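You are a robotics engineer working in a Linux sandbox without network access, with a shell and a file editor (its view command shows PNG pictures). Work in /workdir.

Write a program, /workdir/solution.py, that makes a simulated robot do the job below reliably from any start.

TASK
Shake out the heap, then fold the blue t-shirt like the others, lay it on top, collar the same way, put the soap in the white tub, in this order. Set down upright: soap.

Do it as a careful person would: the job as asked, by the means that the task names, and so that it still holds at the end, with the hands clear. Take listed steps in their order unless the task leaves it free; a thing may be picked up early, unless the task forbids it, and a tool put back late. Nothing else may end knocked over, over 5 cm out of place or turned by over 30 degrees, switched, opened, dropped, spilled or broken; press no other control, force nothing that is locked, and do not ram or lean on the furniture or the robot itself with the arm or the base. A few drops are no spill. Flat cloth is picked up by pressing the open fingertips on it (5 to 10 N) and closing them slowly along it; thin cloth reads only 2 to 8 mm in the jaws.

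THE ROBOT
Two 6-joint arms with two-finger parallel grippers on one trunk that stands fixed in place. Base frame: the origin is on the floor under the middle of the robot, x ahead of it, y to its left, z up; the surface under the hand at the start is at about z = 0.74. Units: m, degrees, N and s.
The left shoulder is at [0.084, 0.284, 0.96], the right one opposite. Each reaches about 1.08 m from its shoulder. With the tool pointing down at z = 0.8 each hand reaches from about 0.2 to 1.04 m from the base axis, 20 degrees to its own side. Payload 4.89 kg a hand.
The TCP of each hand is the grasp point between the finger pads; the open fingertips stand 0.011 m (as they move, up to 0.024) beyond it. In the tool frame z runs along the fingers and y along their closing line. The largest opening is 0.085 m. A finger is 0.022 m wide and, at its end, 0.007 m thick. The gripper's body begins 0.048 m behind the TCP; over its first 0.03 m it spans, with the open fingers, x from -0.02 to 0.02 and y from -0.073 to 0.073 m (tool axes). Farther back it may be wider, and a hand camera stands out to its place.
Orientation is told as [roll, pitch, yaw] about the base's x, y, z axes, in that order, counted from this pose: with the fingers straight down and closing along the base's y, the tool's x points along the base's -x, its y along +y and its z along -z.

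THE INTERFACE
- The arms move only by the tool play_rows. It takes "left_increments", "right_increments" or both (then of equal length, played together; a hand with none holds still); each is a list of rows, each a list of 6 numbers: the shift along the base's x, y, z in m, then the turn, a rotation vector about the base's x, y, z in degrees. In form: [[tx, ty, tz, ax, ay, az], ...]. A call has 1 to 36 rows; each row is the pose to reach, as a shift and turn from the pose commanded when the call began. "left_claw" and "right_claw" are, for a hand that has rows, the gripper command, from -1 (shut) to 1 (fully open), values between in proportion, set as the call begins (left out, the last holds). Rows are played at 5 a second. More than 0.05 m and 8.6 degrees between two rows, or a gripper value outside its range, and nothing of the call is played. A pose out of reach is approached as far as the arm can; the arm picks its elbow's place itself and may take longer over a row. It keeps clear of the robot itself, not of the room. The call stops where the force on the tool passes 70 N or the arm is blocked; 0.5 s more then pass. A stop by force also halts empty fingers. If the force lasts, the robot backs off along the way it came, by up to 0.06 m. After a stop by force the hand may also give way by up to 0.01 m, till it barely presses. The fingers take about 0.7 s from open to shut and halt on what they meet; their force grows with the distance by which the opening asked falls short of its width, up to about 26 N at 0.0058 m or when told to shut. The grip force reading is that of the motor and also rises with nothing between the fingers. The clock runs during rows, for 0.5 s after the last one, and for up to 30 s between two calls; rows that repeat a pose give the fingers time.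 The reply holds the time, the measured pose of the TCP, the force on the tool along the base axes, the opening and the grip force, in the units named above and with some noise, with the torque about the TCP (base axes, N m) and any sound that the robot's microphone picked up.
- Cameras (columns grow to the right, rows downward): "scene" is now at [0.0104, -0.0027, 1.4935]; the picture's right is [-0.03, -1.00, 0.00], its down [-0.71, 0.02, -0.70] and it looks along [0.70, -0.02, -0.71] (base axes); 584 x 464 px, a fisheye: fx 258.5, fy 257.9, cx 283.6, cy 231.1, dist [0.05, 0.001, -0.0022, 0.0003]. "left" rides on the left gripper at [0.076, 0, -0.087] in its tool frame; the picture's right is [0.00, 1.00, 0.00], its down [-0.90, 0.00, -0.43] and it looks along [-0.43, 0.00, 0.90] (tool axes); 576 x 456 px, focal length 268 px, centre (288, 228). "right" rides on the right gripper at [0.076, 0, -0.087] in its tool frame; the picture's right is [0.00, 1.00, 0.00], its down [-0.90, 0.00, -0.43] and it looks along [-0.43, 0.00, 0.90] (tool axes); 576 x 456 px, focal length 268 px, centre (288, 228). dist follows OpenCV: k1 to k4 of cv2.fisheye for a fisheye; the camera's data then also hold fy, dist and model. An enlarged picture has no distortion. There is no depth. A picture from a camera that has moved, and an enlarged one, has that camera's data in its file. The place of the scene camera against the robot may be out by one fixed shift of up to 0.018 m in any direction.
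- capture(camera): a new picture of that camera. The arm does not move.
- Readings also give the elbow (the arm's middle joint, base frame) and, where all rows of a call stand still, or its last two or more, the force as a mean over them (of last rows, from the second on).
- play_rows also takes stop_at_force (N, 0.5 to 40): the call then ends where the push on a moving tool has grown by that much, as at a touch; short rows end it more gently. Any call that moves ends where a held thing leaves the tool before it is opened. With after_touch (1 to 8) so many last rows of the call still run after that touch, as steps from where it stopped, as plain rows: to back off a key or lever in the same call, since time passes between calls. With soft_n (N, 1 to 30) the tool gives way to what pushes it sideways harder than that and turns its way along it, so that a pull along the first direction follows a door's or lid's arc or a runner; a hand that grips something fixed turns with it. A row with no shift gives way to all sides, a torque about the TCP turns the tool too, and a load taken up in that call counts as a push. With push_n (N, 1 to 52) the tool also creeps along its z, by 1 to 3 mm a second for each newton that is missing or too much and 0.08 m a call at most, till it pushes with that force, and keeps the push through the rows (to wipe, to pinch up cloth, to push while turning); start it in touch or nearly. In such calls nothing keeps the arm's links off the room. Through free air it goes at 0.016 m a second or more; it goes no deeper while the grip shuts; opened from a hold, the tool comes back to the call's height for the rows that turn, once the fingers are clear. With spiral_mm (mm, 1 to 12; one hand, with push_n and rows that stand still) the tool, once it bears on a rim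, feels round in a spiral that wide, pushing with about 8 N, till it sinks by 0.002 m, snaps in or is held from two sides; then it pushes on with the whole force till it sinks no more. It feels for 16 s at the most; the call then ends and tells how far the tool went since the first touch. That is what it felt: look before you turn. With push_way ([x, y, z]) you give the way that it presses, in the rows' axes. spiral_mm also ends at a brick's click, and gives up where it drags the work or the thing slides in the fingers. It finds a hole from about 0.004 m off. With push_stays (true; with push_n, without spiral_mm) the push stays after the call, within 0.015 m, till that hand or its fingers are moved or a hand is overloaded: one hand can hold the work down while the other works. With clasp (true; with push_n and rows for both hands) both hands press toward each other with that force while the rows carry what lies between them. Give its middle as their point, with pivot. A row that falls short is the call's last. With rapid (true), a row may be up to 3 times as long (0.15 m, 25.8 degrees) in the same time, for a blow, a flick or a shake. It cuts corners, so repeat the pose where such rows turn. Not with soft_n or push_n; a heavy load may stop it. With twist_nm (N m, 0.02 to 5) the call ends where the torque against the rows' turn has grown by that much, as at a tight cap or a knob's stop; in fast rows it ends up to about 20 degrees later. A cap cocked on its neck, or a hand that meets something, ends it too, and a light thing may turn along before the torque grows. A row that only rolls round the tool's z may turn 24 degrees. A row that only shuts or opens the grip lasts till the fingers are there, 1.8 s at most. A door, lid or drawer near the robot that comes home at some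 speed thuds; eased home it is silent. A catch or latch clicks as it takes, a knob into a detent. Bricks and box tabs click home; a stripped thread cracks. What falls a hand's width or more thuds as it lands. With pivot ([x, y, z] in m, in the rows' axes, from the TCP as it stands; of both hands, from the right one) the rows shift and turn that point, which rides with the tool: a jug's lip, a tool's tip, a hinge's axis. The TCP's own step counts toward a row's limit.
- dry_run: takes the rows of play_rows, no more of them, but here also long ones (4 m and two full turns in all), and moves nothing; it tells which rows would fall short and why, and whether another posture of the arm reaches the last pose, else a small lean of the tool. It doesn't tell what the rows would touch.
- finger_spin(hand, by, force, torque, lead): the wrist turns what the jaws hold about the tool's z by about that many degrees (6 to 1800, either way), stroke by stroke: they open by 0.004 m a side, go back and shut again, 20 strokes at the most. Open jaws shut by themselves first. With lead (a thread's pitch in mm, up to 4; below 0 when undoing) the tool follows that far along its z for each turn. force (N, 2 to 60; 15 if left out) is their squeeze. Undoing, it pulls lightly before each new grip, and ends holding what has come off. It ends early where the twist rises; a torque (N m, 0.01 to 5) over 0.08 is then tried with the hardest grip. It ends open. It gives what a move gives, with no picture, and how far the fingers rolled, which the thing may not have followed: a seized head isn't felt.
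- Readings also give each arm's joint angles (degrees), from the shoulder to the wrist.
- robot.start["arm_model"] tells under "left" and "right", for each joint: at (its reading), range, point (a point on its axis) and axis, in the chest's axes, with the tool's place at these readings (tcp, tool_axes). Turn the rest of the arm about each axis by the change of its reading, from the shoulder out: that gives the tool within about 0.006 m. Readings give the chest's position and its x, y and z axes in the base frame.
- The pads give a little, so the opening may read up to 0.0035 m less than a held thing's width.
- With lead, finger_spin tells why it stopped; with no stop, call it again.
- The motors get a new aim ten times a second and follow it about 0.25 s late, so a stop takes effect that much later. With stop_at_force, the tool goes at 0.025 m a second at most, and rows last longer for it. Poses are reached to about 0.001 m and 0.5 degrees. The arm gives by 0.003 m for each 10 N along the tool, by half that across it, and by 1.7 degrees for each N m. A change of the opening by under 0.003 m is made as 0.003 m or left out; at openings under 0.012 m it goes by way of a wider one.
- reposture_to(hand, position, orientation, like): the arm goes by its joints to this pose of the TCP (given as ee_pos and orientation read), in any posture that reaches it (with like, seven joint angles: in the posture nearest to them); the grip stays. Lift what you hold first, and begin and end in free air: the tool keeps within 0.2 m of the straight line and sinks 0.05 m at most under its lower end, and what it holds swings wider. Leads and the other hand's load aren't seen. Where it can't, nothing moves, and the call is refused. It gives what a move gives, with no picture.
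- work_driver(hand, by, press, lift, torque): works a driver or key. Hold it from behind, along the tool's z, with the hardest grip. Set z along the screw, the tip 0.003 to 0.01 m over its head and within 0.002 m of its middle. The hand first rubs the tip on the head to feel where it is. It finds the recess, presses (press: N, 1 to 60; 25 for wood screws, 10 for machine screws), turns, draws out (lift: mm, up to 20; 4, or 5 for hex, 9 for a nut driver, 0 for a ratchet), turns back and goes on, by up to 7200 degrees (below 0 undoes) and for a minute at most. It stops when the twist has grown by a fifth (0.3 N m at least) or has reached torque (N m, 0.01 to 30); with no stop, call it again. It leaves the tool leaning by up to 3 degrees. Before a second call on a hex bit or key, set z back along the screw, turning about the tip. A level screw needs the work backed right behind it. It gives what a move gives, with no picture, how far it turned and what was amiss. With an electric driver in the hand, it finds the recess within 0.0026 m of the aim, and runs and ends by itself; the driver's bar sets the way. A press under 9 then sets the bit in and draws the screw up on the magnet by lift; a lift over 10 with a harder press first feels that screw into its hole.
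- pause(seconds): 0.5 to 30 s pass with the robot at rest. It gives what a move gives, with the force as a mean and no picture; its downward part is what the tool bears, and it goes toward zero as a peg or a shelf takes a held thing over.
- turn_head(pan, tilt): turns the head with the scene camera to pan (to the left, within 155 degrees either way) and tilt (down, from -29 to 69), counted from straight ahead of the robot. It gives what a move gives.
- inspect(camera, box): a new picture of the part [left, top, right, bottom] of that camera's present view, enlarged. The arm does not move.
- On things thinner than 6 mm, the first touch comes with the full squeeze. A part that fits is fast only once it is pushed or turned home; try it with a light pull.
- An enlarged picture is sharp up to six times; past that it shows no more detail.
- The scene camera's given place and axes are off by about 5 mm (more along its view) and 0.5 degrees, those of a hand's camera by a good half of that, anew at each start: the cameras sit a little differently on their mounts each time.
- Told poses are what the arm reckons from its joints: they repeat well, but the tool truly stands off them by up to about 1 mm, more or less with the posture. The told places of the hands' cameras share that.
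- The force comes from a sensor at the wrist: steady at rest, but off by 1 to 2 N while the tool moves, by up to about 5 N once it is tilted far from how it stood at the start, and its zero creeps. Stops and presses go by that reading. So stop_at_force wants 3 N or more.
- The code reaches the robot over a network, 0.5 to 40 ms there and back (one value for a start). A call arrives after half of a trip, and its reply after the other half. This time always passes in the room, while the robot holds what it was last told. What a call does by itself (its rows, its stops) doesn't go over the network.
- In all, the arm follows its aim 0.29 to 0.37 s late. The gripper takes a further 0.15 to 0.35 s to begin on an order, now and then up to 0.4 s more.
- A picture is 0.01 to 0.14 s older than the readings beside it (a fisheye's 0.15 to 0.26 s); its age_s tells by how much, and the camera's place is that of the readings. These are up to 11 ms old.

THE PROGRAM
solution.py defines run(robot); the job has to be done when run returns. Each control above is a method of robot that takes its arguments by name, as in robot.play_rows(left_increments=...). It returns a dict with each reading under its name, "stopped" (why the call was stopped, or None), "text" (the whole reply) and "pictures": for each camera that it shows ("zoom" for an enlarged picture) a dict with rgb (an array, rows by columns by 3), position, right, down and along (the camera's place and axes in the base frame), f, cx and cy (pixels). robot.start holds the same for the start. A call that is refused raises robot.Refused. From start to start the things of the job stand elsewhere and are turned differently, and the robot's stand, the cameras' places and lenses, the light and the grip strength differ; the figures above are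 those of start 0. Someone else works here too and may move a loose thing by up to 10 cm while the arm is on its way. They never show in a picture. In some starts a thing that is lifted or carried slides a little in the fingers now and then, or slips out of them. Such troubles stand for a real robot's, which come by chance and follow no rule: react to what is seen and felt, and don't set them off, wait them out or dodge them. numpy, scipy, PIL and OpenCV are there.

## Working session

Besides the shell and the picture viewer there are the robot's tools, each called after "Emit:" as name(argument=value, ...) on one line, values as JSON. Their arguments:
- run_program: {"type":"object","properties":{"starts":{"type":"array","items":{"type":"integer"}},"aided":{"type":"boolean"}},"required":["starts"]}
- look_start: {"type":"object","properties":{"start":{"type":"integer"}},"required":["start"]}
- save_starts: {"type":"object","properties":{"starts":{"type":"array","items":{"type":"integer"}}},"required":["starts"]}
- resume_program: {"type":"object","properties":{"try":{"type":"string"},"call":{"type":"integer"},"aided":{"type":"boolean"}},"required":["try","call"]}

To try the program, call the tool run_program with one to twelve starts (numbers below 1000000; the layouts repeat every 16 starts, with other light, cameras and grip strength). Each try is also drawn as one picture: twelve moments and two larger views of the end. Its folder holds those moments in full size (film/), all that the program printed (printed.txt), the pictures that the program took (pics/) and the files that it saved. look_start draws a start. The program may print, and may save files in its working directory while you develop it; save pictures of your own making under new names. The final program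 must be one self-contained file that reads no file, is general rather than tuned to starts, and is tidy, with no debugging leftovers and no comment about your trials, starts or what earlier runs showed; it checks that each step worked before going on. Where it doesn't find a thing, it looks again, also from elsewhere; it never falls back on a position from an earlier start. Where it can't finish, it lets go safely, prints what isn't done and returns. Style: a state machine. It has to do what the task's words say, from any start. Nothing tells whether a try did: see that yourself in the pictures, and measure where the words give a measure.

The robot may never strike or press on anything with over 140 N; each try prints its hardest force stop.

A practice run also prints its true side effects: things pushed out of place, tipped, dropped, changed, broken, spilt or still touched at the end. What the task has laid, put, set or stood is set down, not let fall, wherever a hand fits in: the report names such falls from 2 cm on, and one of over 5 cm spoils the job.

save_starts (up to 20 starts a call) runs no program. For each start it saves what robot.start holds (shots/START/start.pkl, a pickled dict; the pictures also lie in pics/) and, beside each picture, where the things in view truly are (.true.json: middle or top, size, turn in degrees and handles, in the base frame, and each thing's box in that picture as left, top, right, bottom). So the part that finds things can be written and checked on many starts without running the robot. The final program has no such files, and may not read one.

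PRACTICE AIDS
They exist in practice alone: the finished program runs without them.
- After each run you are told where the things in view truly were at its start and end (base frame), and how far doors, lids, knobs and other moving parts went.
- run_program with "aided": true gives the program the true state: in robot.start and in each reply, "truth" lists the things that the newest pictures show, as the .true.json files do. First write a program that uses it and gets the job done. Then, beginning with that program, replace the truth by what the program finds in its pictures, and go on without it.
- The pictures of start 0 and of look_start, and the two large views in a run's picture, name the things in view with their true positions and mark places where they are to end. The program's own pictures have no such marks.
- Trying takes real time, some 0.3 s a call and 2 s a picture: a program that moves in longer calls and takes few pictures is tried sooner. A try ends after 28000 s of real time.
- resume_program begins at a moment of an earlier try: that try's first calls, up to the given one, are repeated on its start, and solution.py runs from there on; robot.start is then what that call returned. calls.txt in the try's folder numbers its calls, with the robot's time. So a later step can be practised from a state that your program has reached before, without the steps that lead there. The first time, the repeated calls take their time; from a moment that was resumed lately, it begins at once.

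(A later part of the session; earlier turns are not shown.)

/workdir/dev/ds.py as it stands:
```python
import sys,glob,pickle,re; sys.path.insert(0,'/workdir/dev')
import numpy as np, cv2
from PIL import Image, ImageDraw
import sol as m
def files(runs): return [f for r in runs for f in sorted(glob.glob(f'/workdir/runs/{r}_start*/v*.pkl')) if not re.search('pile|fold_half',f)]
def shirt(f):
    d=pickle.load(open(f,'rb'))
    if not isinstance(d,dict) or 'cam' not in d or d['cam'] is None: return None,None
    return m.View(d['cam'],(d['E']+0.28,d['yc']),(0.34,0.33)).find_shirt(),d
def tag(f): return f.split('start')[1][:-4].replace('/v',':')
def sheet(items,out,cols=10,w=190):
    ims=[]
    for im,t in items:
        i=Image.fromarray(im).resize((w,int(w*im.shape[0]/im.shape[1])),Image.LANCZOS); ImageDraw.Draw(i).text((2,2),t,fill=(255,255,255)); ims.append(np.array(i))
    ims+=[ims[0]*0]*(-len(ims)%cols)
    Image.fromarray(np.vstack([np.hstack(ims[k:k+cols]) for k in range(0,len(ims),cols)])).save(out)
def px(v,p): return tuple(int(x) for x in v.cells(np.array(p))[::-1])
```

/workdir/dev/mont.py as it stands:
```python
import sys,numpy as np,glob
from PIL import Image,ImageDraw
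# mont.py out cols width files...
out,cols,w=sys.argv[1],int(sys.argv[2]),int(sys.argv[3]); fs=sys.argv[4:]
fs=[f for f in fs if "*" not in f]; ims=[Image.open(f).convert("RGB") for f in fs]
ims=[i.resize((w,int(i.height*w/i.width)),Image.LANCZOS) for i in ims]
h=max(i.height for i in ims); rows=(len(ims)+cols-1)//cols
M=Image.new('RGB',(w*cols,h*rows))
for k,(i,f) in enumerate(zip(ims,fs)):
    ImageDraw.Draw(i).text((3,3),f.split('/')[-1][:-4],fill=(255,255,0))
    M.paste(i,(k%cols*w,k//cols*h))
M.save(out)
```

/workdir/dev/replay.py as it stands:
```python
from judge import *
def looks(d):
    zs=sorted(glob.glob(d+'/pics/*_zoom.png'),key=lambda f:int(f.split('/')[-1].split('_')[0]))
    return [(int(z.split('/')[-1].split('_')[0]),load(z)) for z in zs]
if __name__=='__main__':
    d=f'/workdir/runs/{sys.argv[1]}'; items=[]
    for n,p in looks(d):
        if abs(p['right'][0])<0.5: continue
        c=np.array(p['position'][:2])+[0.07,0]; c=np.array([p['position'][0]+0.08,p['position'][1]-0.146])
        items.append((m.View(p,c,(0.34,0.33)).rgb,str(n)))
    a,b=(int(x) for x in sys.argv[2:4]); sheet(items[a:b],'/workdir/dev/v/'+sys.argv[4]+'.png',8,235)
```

Emit:
run_program(starts=[1024,1025,1026,1027,1028,1029,1030,1031,1032,1033,1034,1035])

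```text
start 1024: the program ran to its end; ended at 297 s after 155 calls; force stops 0; side effects: none; picture: runs/051_start1024/film.png
truly, at the start (base frame, m): blue t-shirt middle [0.615, 0.13, 0.775], its own corners (two of the hem, then the upper outer ends) [[0.534, 0.135, 0.742], [0.61, 0.153, 0.741], [0.632, 0.032, 0.741], [0.554, 0.203, 0.743]], the middle of its top edge [0.706, 0.077, 0.741], 17% lying open; soap middle [0.763, 0.48, 0.772], turned 121.0 degrees; wash tub top [0.56, -0.245, 0.744], turned -102.0 degrees; white tub middle [0.56, -0.245, 0.777], turned -102.0 degrees; folded red t-shirt middle [0.514, 0.503, 0.775], turned -87.0 degrees; folded white t-shirt middle [0.524, 0.507, 0.754], turned -88.0 degrees; t-shirt tray middle [0.518, 0.504, 0.746], turned -88.0 degrees
truly, at the end (base frame, m): blue t-shirt middle [0.511, 0.501, 0.798], its own corners (two of the hem, then the upper outer ends) [[0.618, 0.56, 0.794], [0.605, 0.421, 0.79], [0.521, 0.43, 0.793], [0.541, 0.553, 0.794]], the middle of its top edge [0.631, 0.511, 0.79], 29% lying open; soap middle [0.553, -0.245, 0.772], turned 121.0 degrees; wash tub top [0.56, -0.245, 0.744], turned -102.0 degrees; folded red t-shirt middle [0.514, 0.503, 0.775], turned -87.0 degrees
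Action 1: draw
Action 2: shoulders
Action 3: open
Action 4: side
Action 5: hem
Action 6: smooth
Action 7: fold_side
Action 8: fold_side
Action 9: fold_half
Action 10: stack
Action 11: move_soap

start 1025: the program ran to its end; ended at 1421 s after 693 calls; force stops 1, the hardest at 70 N; side effects: none; picture: runs/051_start1025/film.png
truly, at the start (base frame, m): blue t-shirt middle [0.597, 0.06, 0.775], its own corners (two of the hem, then the upper outer ends) [[0.678, 0.055, 0.742], [0.602, 0.037, 0.741], [0.58, 0.158, 0.741], [0.658, -0.013, 0.743]], the middle of its top edge [0.506, 0.113, 0.741], 17% lying open; soap middle [0.771, 0.432, 0.772], turned 93.0 degrees; wash tub top [0.531, -0.328, 0.744], turned -110.0 degrees; white tub middle [0.531, -0.328, 0.777], turned -110.0 degrees; folded red t-shirt middle [0.542, 0.426, 0.775], turned -85.0 degrees; folded white t-shirt middle [0.552, 0.432, 0.754], turned -87.0 degrees; t-shirt tray middle [0.546, 0.427, 0.746], turned -86.0 degrees; green shorts middle [0.527, 0.917, 0.777], its own corners (two of the hem, then the upper outer ends) [[0.475, 0.926, 0.745], [0.48, 0.809, 0.745], [0.588, 0.794, 0.747], [0.615, 0.944, 0.747]], the middle of its top edge [0.543, 0.839, 0.745], 18% lying open; red tub middle [0.526, 0.908, 0.777], turned -90.0 degrees
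truly, at the end (base frame, m): blue t-shirt middle [0.536, 0.435, 0.798], its own corners (two of the hem, then the upper outer ends) [[0.657, 0.493, 0.786], [0.656, 0.393, 0.798], [0.543, 0.376, 0.8], [0.515, 0.52, 0.795]], the middle of its top edge [0.649, 0.444, 0.793], 28% lying open; soap middle [0.529, -0.333, 0.772], turned 93.0 degrees; wash tub top [0.531, -0.332, 0.744], turned -110.0 degrees; green shorts middle [0.527, 0.917, 0.777], its own corners (two of the hem, then the upper outer ends) [[0.475, 0.926, 0.745], [0.48, 0.809, 0.745], [0.588, 0.794, 0.747], [0.615, 0.944, 0.747]], the middle of its top edge [0.543, 0.839, 0.745], 18% lying open
Action 1: draw
spread: a move ended early: stopped in row 5 (left hand): the held thing left the tool; the commanded pose is now the measured one
Action 2: open
Action 3: open
Action 4: side
Action 5: open
Action 6: hem
Action 7: draw
Action 8: open
Action 9: hem
Action 10: draw
Action 11: open
Action 12: open
Action 13: open
Action 14: draw
Action 15: open
Action 16: hem
Action 17: open
Action 18: open
Action 19: draw
Action 20: open
Action 21: open
Action 22: draw
Action 23: open
Action 24: hem
Action 25: draw
Action 26: open
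Action 27: open
Action 28: open
Action 29: draw
Action 30: open
Action 31: side
Action 32: shoulders
Action 33: hem
Action 34: fold_side
Action 35: fold_side
Action 36: fold_half
The fold is not neat: sticking out
Action 37: retrieve
Action 38: draw
Action 39: open
Action 40: open
Action 41: hem
Action 42: smooth
Action 43: smooth
Action 44: shoulders
Action 45: hem
Action 46: smooth
Action 47: smooth
Action 48: shoulders
Action 49: hem
Action 50: fold_side
Action 51: fold_side
Action 52: fold_half
Action 53: stack
Action 54: move_soap

start 1026: the program ran to its end; ended at 571 s after 301 calls; force stops 0; side effects: none; picture: runs/051_start1026/film.png
truly, at the start (base frame, m): blue t-shirt middle [0.697, 0.01, 0.775], its own corners (two of the hem, then the upper outer ends) [[0.778, 0.005, 0.742], [0.702, -0.013, 0.741], [0.68, 0.108, 0.741], [0.758, -0.063, 0.743]], the middle of its top edge [0.606, 0.063, 0.741], 17% lying open; soap middle [0.881, 0.311, 0.772], turned -59.0 degrees; wash tub top [0.641, -0.374, 0.744], turned -101.0 degrees; white tub middle [0.641, -0.374, 0.777], turned -101.0 degrees; folded red t-shirt middle [0.632, 0.371, 0.775], turned -84.0 degrees; green shorts middle [0.627, 0.867, 0.777], its own corners (two of the hem, then the upper outer ends) [[0.575, 0.876, 0.745], [0.58, 0.759, 0.745], [0.688, 0.744, 0.747], [0.715, 0.894, 0.747]], the middle of its top edge [0.643, 0.789, 0.745], 18% lying open
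truly, at the end (base frame, m): blue t-shirt middle [0.623, 0.372, 0.799], its own corners (two of the hem, then the upper outer ends) [[0.741, 0.431, 0.792], [0.748, 0.331, 0.797], [0.57, 0.291, 0.796], [0.579, 0.464, 0.795]], the middle of its top edge [0.742, 0.378, 0.793], 27% lying open; soap middle [0.641, -0.379, 0.772], turned -59.0 degrees; wash tub top [0.641, -0.375, 0.744], turned -101.0 degrees; green shorts middle [0.627, 0.867, 0.777], its own corners (two of the hem, then the upper outer ends) [[0.575, 0.876, 0.745], [0.58, 0.759, 0.745], [0.688, 0.744, 0.747], [0.715, 0.894, 0.747]], the middle of its top edge [0.643, 0.789, 0.745], 18% lying open
Action 1: draw
Action 2: draw
Action 3: open
Action 4: shoulders
Action 5: hem
Action 6: smooth
Action 7: fold_side
Action 8: fold_side
Action 9: fold_half
Action 10: stack
The shirt does not lie neatly on the pile: sticking out
Action 11: retrieve
Action 12: draw
Action 13: draw
Action 14: open
Action 15: shoulders
Action 16: hem
Action 17: smooth
Action 18: fold_side
Action 19: fold_side
Action 20: fold_half
Action 21: stack
Action 22: move_soap
Action 23: move_soap

start 1027: the program ran to its end; ended at 342 s after 185 calls; force stops 0; side effects: none; picture: runs/051_start1027/film.png
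truly, at the start (base frame, m): blue t-shirt middle [0.747, 0.11, 0.775], its own corners (two of the hem, then the upper outer ends) [[0.828, 0.105, 0.742], [0.752, 0.087, 0.741], [0.73, 0.208, 0.741], [0.808, 0.037, 0.743]], the middle of its top edge [0.656, 0.163, 0.741], 17% lying open; soap middle [0.932, 0.432, 0.772], turned 0.0 degrees; wash tub top [0.748, -0.309, 0.744], turned -84.0 degrees; folded red t-shirt middle [0.682, 0.527, 0.775], turned -91.0 degrees; folded white t-shirt middle [0.689, 0.528, 0.754], turned -93.0 degrees; t-shirt tray middle [0.686, 0.528, 0.746], turned -92.0 degrees; white tub middle [0.748, -0.309, 0.777], turned -84.0 degrees
truly, at the end (base frame, m): blue t-shirt middle [0.679, 0.536, 0.799], its own corners (two of the hem, then the upper outer ends) [[0.789, 0.561, 0.79], [0.79, 0.451, 0.794], [0.664, 0.485, 0.798], [0.659, 0.609, 0.798]], the middle of its top edge [0.796, 0.531, 0.791], 28% lying open; soap middle [0.752, -0.315, 0.772], turned 0.0 degrees; wash tub top [0.748, -0.309, 0.744], turned -84.0 degrees
Action 1: draw
Action 2: draw
Action 3: open
Action 4: shoulders
Action 5: shoulders
Action 6: hem
Action 7: smooth
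Action 8: fold_side
Action 9: fold_side
Action 10: fold_half
Action 11: stack
Action 12: move_soap
Action 13: move_soap

start 1028: the program ran to its end; ended at 341 s after 175 calls; force stops 0; side effects: none; picture: runs/051_start1028/film.png
truly, at the start (base frame, m): blue t-shirt middle [0.747, 0.01, 0.775], its own corners (two of the hem, then the upper outer ends) [[0.828, 0.006, 0.742], [0.752, -0.013, 0.741], [0.73, 0.108, 0.741], [0.808, -0.063, 0.743]], the middle of its top edge [0.656, 0.063, 0.741], 17% lying open; soap middle [0.943, 0.281, 0.772], turned 53.0 degrees; wash tub top [0.706, -0.359, 0.744], turned -68.0 degrees; white tub middle [0.706, -0.359, 0.777], turned -68.0 degrees; folded red t-shirt middle [0.677, 0.43, 0.775], turned -83.0 degrees; folded white t-shirt middle [0.687, 0.438, 0.754], turned -85.0 degrees; t-shirt tray middle [0.681, 0.432, 0.746], turned -84.0 degrees
truly, at the end (base frame, m): blue t-shirt middle [0.673, 0.429, 0.799], its own corners (two of the hem, then the upper outer ends) [[0.782, 0.477, 0.795], [0.784, 0.392, 0.794], [0.66, 0.407, 0.79], [0.651, 0.534, 0.804]], the middle of its top edge [0.793, 0.437, 0.794], 27% lying open; soap middle [0.712, -0.366, 0.772], turned 53.0 degrees; wash tub top [0.708, -0.364, 0.744], turned -68.0 degrees
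Action 1: draw
Action 2: draw
Action 3: open
Action 4: open
Action 5: shoulders
Action 6: hem
Action 7: smooth
Action 8: fold_side
Action 9: fold_side
Action 10: fold_half
Action 11: stack
Action 12: move_soap
Action 13: move_soap

start 1029: the program ran to its end; ended at 356 s after 190 calls; force stops 0; side effects: none; picture: runs/051_start1029/film.png
truly, at the start (base frame, m): blue t-shirt middle [0.715, -0.02, 0.775], its own corners (two of the hem, then the upper outer ends) [[0.634, -0.015, 0.742], [0.71, 0.003, 0.741], [0.732, -0.118, 0.741], [0.654, 0.053, 0.743]], the middle of its top edge [0.806, -0.072, 0.741], 17% lying open; soap middle [0.887, 0.316, 0.772], turned 84.0 degrees; wash tub top [0.636, -0.45, 0.744], turned -80.0 degrees; white tub middle [0.636, -0.45, 0.777], turned -80.0 degrees; folded red t-shirt middle [0.628, 0.388, 0.775], turned -80.0 degrees; folded white t-shirt middle [0.638, 0.398, 0.754], turned -82.0 degrees; t-shirt tray middle [0.632, 0.39, 0.746], turned -81.0 degrees
truly, at the end (base frame, m): blue t-shirt middle [0.619, 0.384, 0.799], its own corners (two of the hem, then the upper outer ends) [[0.738, 0.448, 0.795], [0.747, 0.366, 0.797], [0.624, 0.304, 0.794], [0.554, 0.47, 0.797]], the middle of its top edge [0.73, 0.397, 0.793], 28% lying open; soap middle [0.632, -0.451, 0.772], turned 81.0 degrees; wash tub top [0.636, -0.45, 0.744], turned -80.0 degrees; green shorts middle [0.626, 0.818, 0.777], its own corners (two of the hem, then the upper outer ends) [[0.574, 0.827, 0.745], [0.579, 0.709, 0.745], [0.688, 0.695, 0.747], [0.714, 0.844, 0.747]], the middle of its top edge [0.643, 0.74, 0.745], 18% lying open; red tub middle [0.626, 0.808, 0.777], turned -90.0 degrees
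Action 1: draw
Action 2: open
Action 3: open
Action 4: open
Action 5: shoulders
Action 6: hem
Action 7: smooth
Action 8: fold_side
Action 9: fold_side
Action 10: fold_half
Action 11: stack
Action 12: move_soap
move_soap: the hand does not hold the soap
Action 13: move_soap
Action 14: move_soap

start 1030: the program ran to its end; ended at 273 s after 147 calls; force stops 0; side effects: none; picture: runs/051_start1030/film.png
truly, at the start (base frame, m): blue t-shirt middle [0.647, 0.11, 0.775], its own corners (two of the hem, then the upper outer ends) [[0.728, 0.105, 0.742], [0.652, 0.087, 0.741], [0.63, 0.208, 0.741], [0.708, 0.037, 0.743]], the middle of its top edge [0.556, 0.163, 0.741], 17% lying open; soap middle [0.813, 0.352, 0.772], turned 90.0 degrees; wash tub top [0.571, -0.243, 0.744], turned -73.0 degrees; white tub middle [0.571, -0.243, 0.777], turned -73.0 degrees; small dish middle [0.813, 0.352, 0.745], turned 95.0 degrees; folded red t-shirt middle [0.576, 0.508, 0.775], turned -83.0 degrees; folded white t-shirt middle [0.586, 0.516, 0.754], turned -85.0 degrees; t-shirt tray middle [0.58, 0.509, 0.746], turned -84.0 degrees
truly, at the end (base frame, m): blue t-shirt middle [0.57, 0.505, 0.799], its own corners (two of the hem, then the upper outer ends) [[0.658, 0.574, 0.792], [0.689, 0.453, 0.789], [0.551, 0.431, 0.794], [0.543, 0.601, 0.797]], the middle of its top edge [0.69, 0.512, 0.791], 28% lying open; soap middle [0.566, -0.249, 0.772], turned 91.0 degrees; wash tub top [0.571, -0.243, 0.744], turned -73.0 degrees; folded red t-shirt middle [0.577, 0.506, 0.775], turned -83.0 degrees
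Action 1: draw
Action 2: open
Action 3: draw
Action 4: open
Action 5: hem
Action 6: fold_side
Action 7: fold_side
Action 8: fold_half
Action 9: stack
Action 10: move_soap

start 1031: the program ran to its end; ended at 300 s after 164 calls; force stops 0; side effects: none; picture: runs/051_start1031/film.png
truly, at the start (base frame, m): blue t-shirt middle [0.615, 0.18, 0.775], its own corners (two of the hem, then the upper outer ends) [[0.534, 0.185, 0.742], [0.61, 0.203, 0.741], [0.632, 0.082, 0.741], [0.554, 0.253, 0.743]], the middle of its top edge [0.706, 0.127, 0.741], 17% lying open; soap middle [0.783, 0.413, 0.772], turned 127.0 degrees; wash tub top [0.576, -0.235, 0.744], turned -109.0 degrees; folded red t-shirt middle [0.523, 0.544, 0.775], turned -87.0 degrees; folded white t-shirt middle [0.532, 0.549, 0.754], turned -88.0 degrees; t-shirt tray middle [0.527, 0.545, 0.746], turned -88.0 degrees; small dish middle [0.783, 0.413, 0.745], turned 132.0 degrees; white tub middle [0.576, -0.235, 0.777], turned -109.0 degrees
truly, at the end (base frame, m): blue t-shirt middle [0.515, 0.541, 0.799], its own corners (two of the hem, then the upper outer ends) [[0.639, 0.598, 0.801], [0.635, 0.5, 0.789], [0.5, 0.483, 0.794], [0.502, 0.582, 0.799]], the middle of its top edge [0.632, 0.548, 0.793], 27% lying open; soap middle [0.573, -0.232, 0.772], turned 127.0 degrees; wash tub top [0.576, -0.235, 0.744], turned -109.0 degrees; folded red t-shirt middle [0.523, 0.544, 0.775], turned -87.0 degrees; folded white t-shirt middle [0.532, 0.549, 0.754], turned -88.0 degrees
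Action 1: draw
Action 2: open
Action 3: open
Action 4: open
Action 5: shoulders
Action 6: hem
Action 7: smooth
Action 8: fold_side
Action 9: fold_side
Action 10: fold_half
Action 11: stack
Action 12: move_soap

start 1032: the program ran to its end; ended at 427 s after 218 calls; force stops 0; side effects: none; picture: runs/051_start1032/film.png
truly, at the start (base frame, m): blue t-shirt middle [0.597, 0.01, 0.775], its own corners (two of the hem, then the upper outer ends) [[0.678, 0.005, 0.742], [0.602, -0.013, 0.741], [0.58, 0.108, 0.741], [0.658, -0.063, 0.743]], the middle of its top edge [0.506, 0.063, 0.741], 17% lying open; soap middle [0.788, 0.378, 0.772], turned 100.0 degrees; wash tub top [0.539, -0.346, 0.744], turned -88.0 degrees; white tub middle [0.539, -0.346, 0.777], turned -88.0 degrees; folded red t-shirt middle [0.528, 0.426, 0.775], turned -97.0 degrees; folded white t-shirt middle [0.534, 0.421, 0.754], turned -98.0 degrees; t-shirt tray middle [0.532, 0.426, 0.746], turned -98.0 degrees; small dish middle [0.788, 0.378, 0.745], turned 105.0 degrees
truly, at the end (base frame, m): blue t-shirt middle [0.522, 0.422, 0.799], its own corners (two of the hem, then the upper outer ends) [[0.645, 0.444, 0.796], [0.631, 0.368, 0.791], [0.513, 0.38, 0.79], [0.509, 0.5, 0.801]], the middle of its top edge [0.639, 0.41, 0.792], 27% lying open; soap middle [0.539, -0.348, 0.772], turned 99.0 degrees; wash tub top [0.539, -0.346, 0.744], turned -88.0 degrees; green shorts middle [0.527, 0.867, 0.777], its own corners (two of the hem, then the upper outer ends) [[0.475, 0.876, 0.745], [0.48, 0.759, 0.745], [0.588, 0.744, 0.747], [0.615, 0.894, 0.747]], the middle of its top edge [0.543, 0.789, 0.745], 18% lying open; red tub middle [0.526, 0.858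, 0.777], turned -90.0 degrees
Action 1: draw
Action 2: open
Action 3: open
Action 4: open
Action 5: side
Action 6: open
Action 7: side
Action 8: shoulders
Action 9: hem
Action 10: smooth
Action 11: fold_side
Action 12: fold_side
Action 13: fold_half
Action 14: stack
move_soap: a move ended early: stopped in row 9 (left hand): the held thing left the tool; the commanded pose is now the measured one
Action 15: move_soap
Action 16: move_soap

start 1033: the program ran to its end; ended at 623 s after 309 calls; force stops 0; side effects: soap dish was pushed out of place; picture: runs/051_start1033/film.png
truly, at the start (base frame, m): blue t-shirt middle [0.697, 0.06, 0.775], its own corners (two of the hem, then the upper outer ends) [[0.778, 0.055, 0.742], [0.702, 0.037, 0.741], [0.68, 0.158, 0.741], [0.758, -0.013, 0.743]], the middle of its top edge [0.606, 0.113, 0.741], 17% lying open; soap middle [0.881, 0.373, 0.772], turned -109.0 degrees; wash tub top [0.604, -0.302, 0.744], turned -81.0 degrees; white tub middle [0.604, -0.302, 0.777], turned -81.0 degrees; folded red t-shirt middle [0.628, 0.426, 0.775], turned -93.0 degrees; folded white t-shirt middle [0.634, 0.425, 0.754], turned -94.0 degrees; t-shirt tray middle [0.632, 0.426, 0.746], turned -94.0 degrees; small dish middle [0.881, 0.373, 0.745], turned -104.0 degrees
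truly, at the end (base frame, m): blue t-shirt middle [0.617, 0.425, 0.798], its own corners (two of the hem, then the upper outer ends) [[0.744, 0.453, 0.802], [0.745, 0.346, 0.792], [0.593, 0.362, 0.794], [0.638, 0.484, 0.794]], the middle of its top edge [0.721, 0.418, 0.792], 28% lying open; soap middle [0.605, -0.299, 0.772], turned -108.0 degrees; wash tub top [0.604, -0.302, 0.744], turned -81.0 degrees
Action 1: draw
Action 2: open
Action 3: open
Action 4: shoulders
Action 5: hem
Action 6: fold_side
Action 7: fold_side
Action 8: fold_half
The fold is not neat: collar off the edge
Action 9: retrieve
Action 10: draw
Action 11: open
Action 12: open
Action 13: side
Action 14: open
Action 15: draw
Action 16: open
Action 17: hem
Action 18: fold_side
Action 19: fold_side
Action 20: fold_half
Action 21: stack
Action 22: move_soap

start 1034: the program ran to its end; ended at 321 s after 169 calls; force stops 0; side effects: none; picture: runs/051_start1034/film.png
truly, at the start (base frame, m): blue t-shirt middle [0.665, 0.13, 0.775], its own corners (two of the hem, then the upper outer ends) [[0.584, 0.135, 0.742], [0.66, 0.153, 0.741], [0.682, 0.032, 0.741], [0.604, 0.203, 0.743]], the middle of its top edge [0.756, 0.077, 0.741], 17% lying open; soap middle [0.817, 0.35, 0.772], turned -65.0 degrees; wash tub top [0.58, -0.301, 0.744], turned -97.0 degrees; white tub middle [0.58, -0.301, 0.777], turned -97.0 degrees; folded red t-shirt middle [0.573, 0.512, 0.775], turned -87.0 degrees; folded white t-shirt middle [0.583, 0.516, 0.754], turned -88.0 degrees; small dish middle [0.817, 0.35, 0.745], turned -60.0 degrees; t-shirt tray middle [0.577, 0.513, 0.746], turned -87.0 degrees
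truly, at the end (base frame, m): blue t-shirt middle [0.569, 0.505, 0.799], its own corners (two of the hem, then the upper outer ends) [[0.678, 0.569, 0.796], [0.695, 0.463, 0.796], [0.549, 0.425, 0.796], [0.563, 0.566, 0.794]], the middle of its top edge [0.685, 0.517, 0.794], 27% lying open; soap middle [0.574, -0.304, 0.772], turned -64.0 degrees; folded red t-shirt middle [0.573, 0.512, 0.775], turned -87.0 degrees
Action 1: draw
Action 2: open
Action 3: open
Action 4: side
Action 5: shoulders
Action 6: hem
Action 7: smooth
Action 8: fold_side
Action 9: fold_side
Action 10: fold_half
Action 11: stack
Action 12: move_soap

start 1035: the program ran to its end; ended at 269 s after 139 calls; force stops 0; side effects: none; picture: runs/051_start1035/film.png
truly, at the start (base frame, m): blue t-shirt middle [0.615, 0.18, 0.775], its own corners (two of the hem, then the upper outer ends) [[0.534, 0.185, 0.742], [0.61, 0.203, 0.741], [0.632, 0.082, 0.741], [0.554, 0.253, 0.743]], the middle of its top edge [0.706, 0.127, 0.741], 17% lying open; soap middle [0.781, 0.559, 0.772], turned 149.0 degrees; wash tub top [0.541, -0.208, 0.744], turned -74.0 degrees; white tub middle [0.541, -0.208, 0.777], turned -74.0 degrees; folded red t-shirt middle [0.535, 0.6, 0.775], turned -91.0 degrees; folded white t-shirt middle [0.542, 0.601, 0.754], turned -93.0 degrees; t-shirt tray middle [0.54, 0.601, 0.746], turned -92.0 degrees; small dish middle [0.781, 0.559, 0.745], turned 154.0 degrees
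truly, at the end (base frame, m): blue t-shirt middle [0.529, 0.599, 0.798], its own corners (two of the hem, then the upper outer ends) [[0.621, 0.648, 0.789], [0.617, 0.525, 0.789], [0.483, 0.514, 0.795], [0.54, 0.659, 0.801]], the middle of its top edge [0.651, 0.6, 0.79], 29% lying open; soap middle [0.536, -0.207, 0.772], turned 150.0 degrees; wash tub top [0.541, -0.208, 0.744], turned -74.0 degrees; folded red t-shirt middle [0.537, 0.597, 0.775], turned -92.0 degrees; folded white t-shirt middle [0.543, 0.597, 0.754], turned -94.0 degrees; t-shirt tray middle [0.54, 0.601, 0.746], turned -92.0 degrees
Action 1: draw
Action 2: open
Action 3: shoulders
Action 4: hem
Action 5: smooth
Action 6: fold_side
Action 7: fold_side
Action 8: fold_half
Action 9: stack
Action 10: move_soap
```

```bash
cd /workdir/dev; cp -r parts parts_051; cp ../solution.py solution_051.py; python3 judge.py 051; python3 replay.py 051_start1033 0 40 b; grep -n -i "stop\|force" ../runs/051_start1025/calls.txt | head; tail -40 ../runs/051_start1033/calls.txt | tr '\n' ';'; ls ../runs/051_start1033/pics | grep png | tail -22 | tr '\n' ' '
```

```text
1024 pile [0.517 0.502] [0.235 0.212] shirt [0.24  0.232] corner off 0.012 turn -0.3 out 0.007 fill 0.98 sun 0.144 0.004 crease 0.066
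1025 pile [0.536 0.427] [0.234 0.211] shirt [0.238 0.222] corner off 0.012 turn -0.6 out 0.005 fill 0.99 sun 0.156 0.014 crease 0.078
1026 pile [0.632 0.367] [0.232 0.209] shirt [0.234 0.213] corner off 0.007 turn -2.1 out 0.004 fill 0.98 sun 0.149 0.013 crease 0.062
1027 pile [0.682 0.522] [0.233 0.211] shirt [0.229 0.226] corner off 0.017 turn -3.1 out 0.006 fill 0.98 sun 0.143 0.007 crease 0.068
1028 pile [0.675 0.437] [0.237 0.213] shirt [0.236 0.218] corner off 0.007 turn -1.4 out 0.008 fill 0.97 sun 0.151 -0.005 crease 0.092
1029 pile [0.625 0.387] [0.236 0.213] shirt [0.24  0.216] corner off 0.003 turn 0.1 out 0.007 fill 0.98 sun 0.158 0.000 crease 0.093
1030 pile [0.574 0.509] [0.233 0.209] shirt [0.232 0.214] corner off 0.006 turn -1.0 out 0.006 fill 0.98 sun 0.146 -0.003 crease 0.077
1031 pile [0.52  0.543] [0.232 0.209] shirt [0.234 0.212] corner off 0.006 turn -1.4 out 0.005 fill 0.99 sun 0.151 -0.001 crease 0.095
1032 pile [0.525 0.422] [0.233 0.21 ] shirt [0.234 0.208] corner off 0.009 turn 0.3 out 0.008 fill 0.99 sun 0.148 0.000 crease 0.082
1033 pile [0.622 0.422] [0.232 0.209] shirt [0.238 0.213] corner off 0.006 turn -0.4 out 0.004 fill 0.99 sun 0.153 0.006 crease 0.098
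1034 pile [0.576 0.513] [0.235 0.212] shirt [0.238 0.213] corner off 0.006 turn 0.3 out 0.007 fill 0.98 sun 0.149 0.001 crease 0.069
1035 pile [0.533 0.599] [0.233 0.211] shirt [0.237 0.222] corner off 0.011 turn 0.1 out 0.006 fill 0.98 sun 0.142 0.011 crease 0.051
270 553.6 s play_rows;271 555.0 s play_rows;272 557.2 s play_rows;273 557.2 s capture;274 557.2 s capture;275 557.3 s inspect;276 559.3 s play_rows;277 559.3 s capture;278 559.3 s inspect;279 562.7 s play_rows;280 565.4 s play_rows;281 569.1 s play_rows;282 572.2 s play_rows;283 577.3 s play_rows;284 578.1 s play_rows;285 580.1 s play_rows;286 581.5 s play_rows;287 584.6 s play_rows;288 584.6 s capture;289 584.7 s inspect;290 586.6 s play_rows;291 586.7 s capture;292 589.1 s play_rows;293 589.1 s capture;294 592.7 s play_rows;295 592.8 s capture;296 593.9 s play_rows;297 596.7 s play_rows;298 598.4 s play_rows;299 601.5 s play_rows;300 606.4 s play_rows;301 610.9 s play_rows;302 611.9 s play_rows;303 613.2 s play_rows;304 614.9 s play_rows;305 618.9 s play_rows;306 618.9 s capture;307 620.6 s play_rows;308 620.6 s capture;309 622.8 s play_rows;286_right.png 287_left.png 288_zoom.png 298_right.png 299_left.png 300_zoom.png 302_scene.png 303_zoom.png 308_scene.png 309_zoom.png 314_right.png 315_left.png 316_zoom.png 318_left.png 319_zoom.png 330_left.png 331_zoom.png 333_right.png 335_left.png 337_left.png 349_right.png 351_right.png 
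```

View /workdir/runs/051_start1033/film.png

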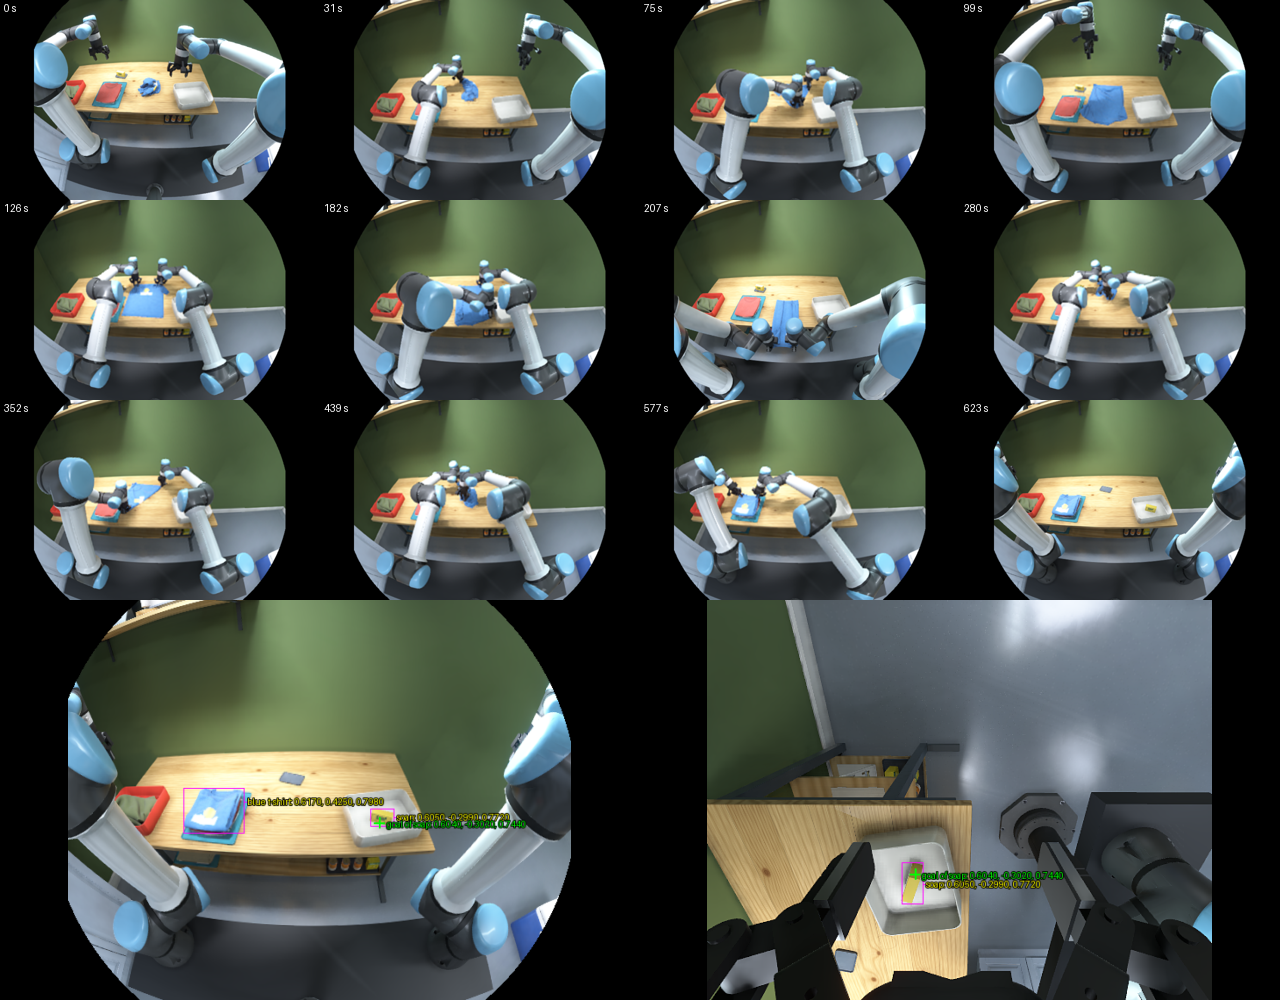

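View /workdir/dev/v/b.png

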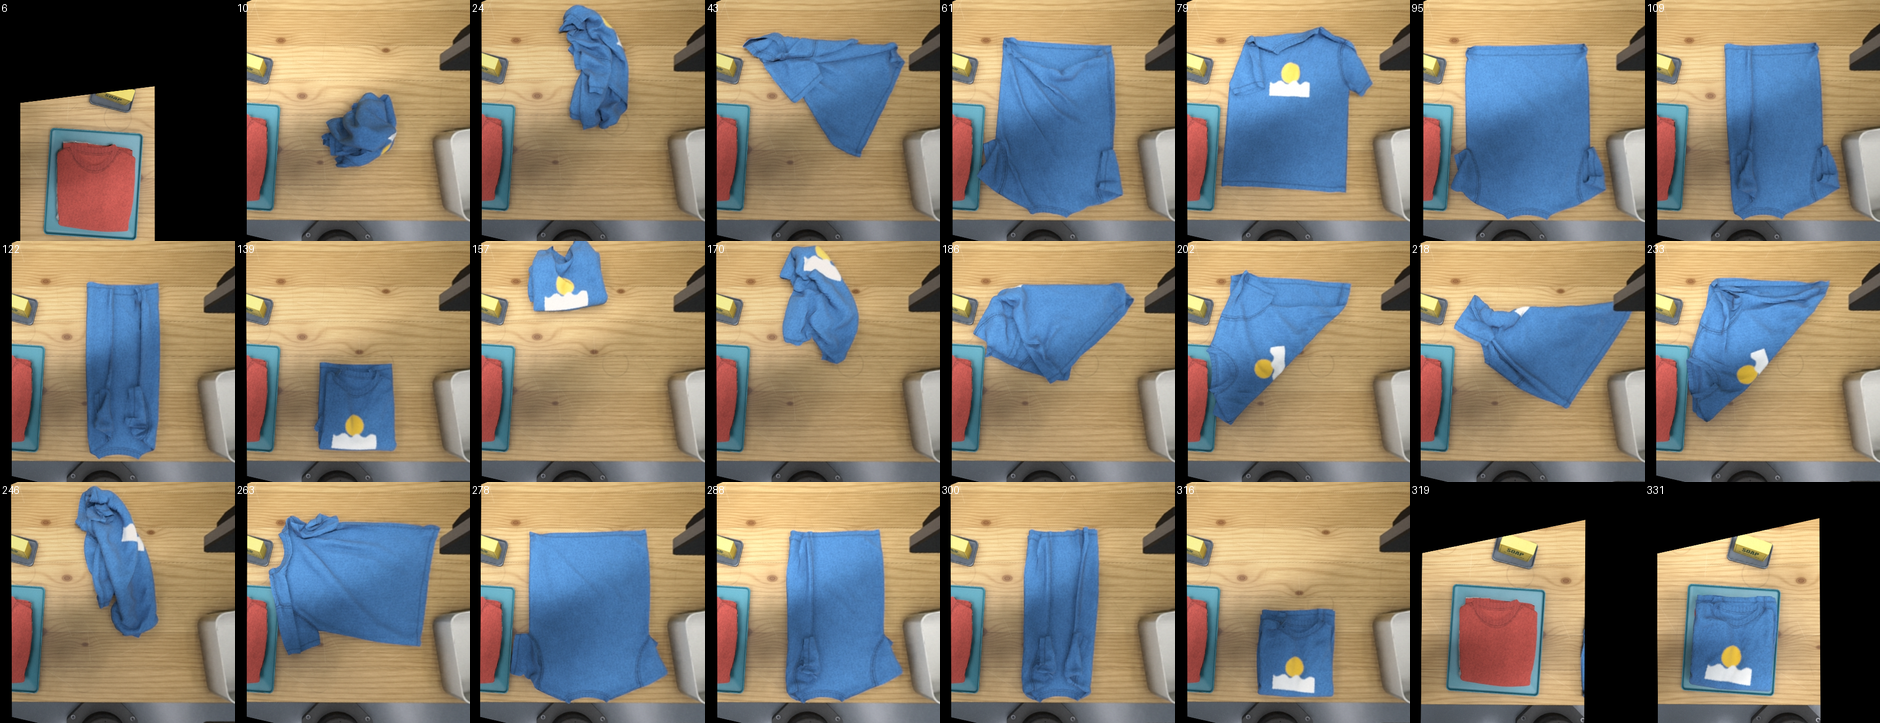

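View /workdir/dev/v/a.png

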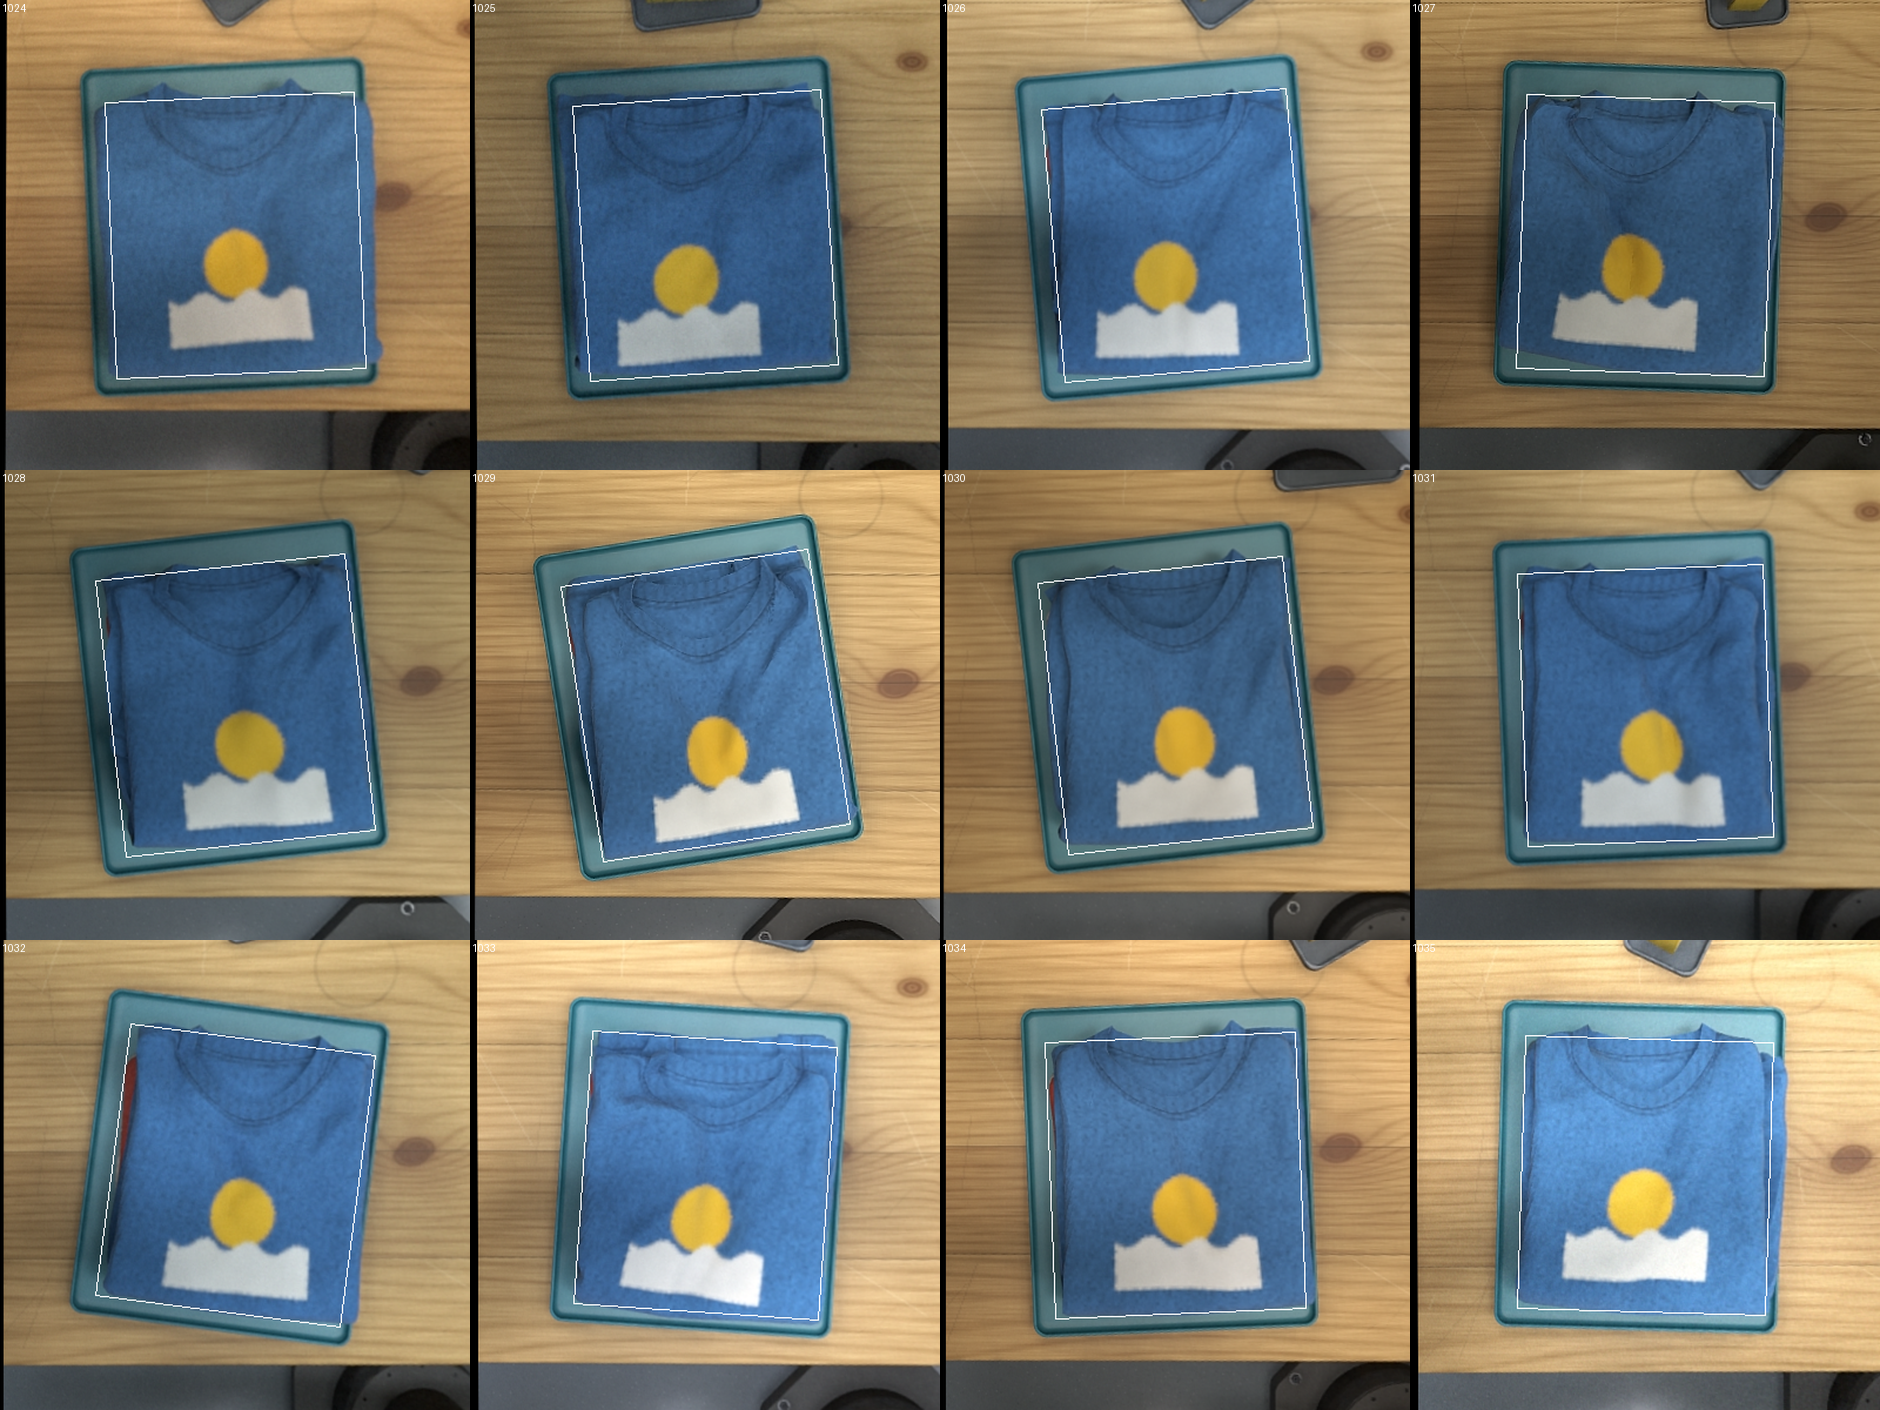

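```bash
cd /workdir/dev; R=../runs/051_start1033; python3 mont.py v/b.png 3 600 $R/pics/335_left.png $R/pics/337_left.png $R/pics/349_right.png $R/pics/351_right.png $R/film/*11*.png $R/film/*10*.png; ls $R/film; python3 replay.py 051_start1025 0 64 c; python3 - <<'EOF'
import re
L=[l.split() for l in open('/workdir/runs/051_start1025/calls.txt')]
print(len(L), set(len(l) for l in L))
print([l for l in L if len(l)>4][:10])
EOF
```

```text
00_0s.png
01_31s.png
02_75s.png
03_99s.png
04_126s.png
05_182s.png
06_207s.png
07_280s.png
08_352s.png
09_439s.png
10_577s.png
11_623s.png
693 {4}
[]
```

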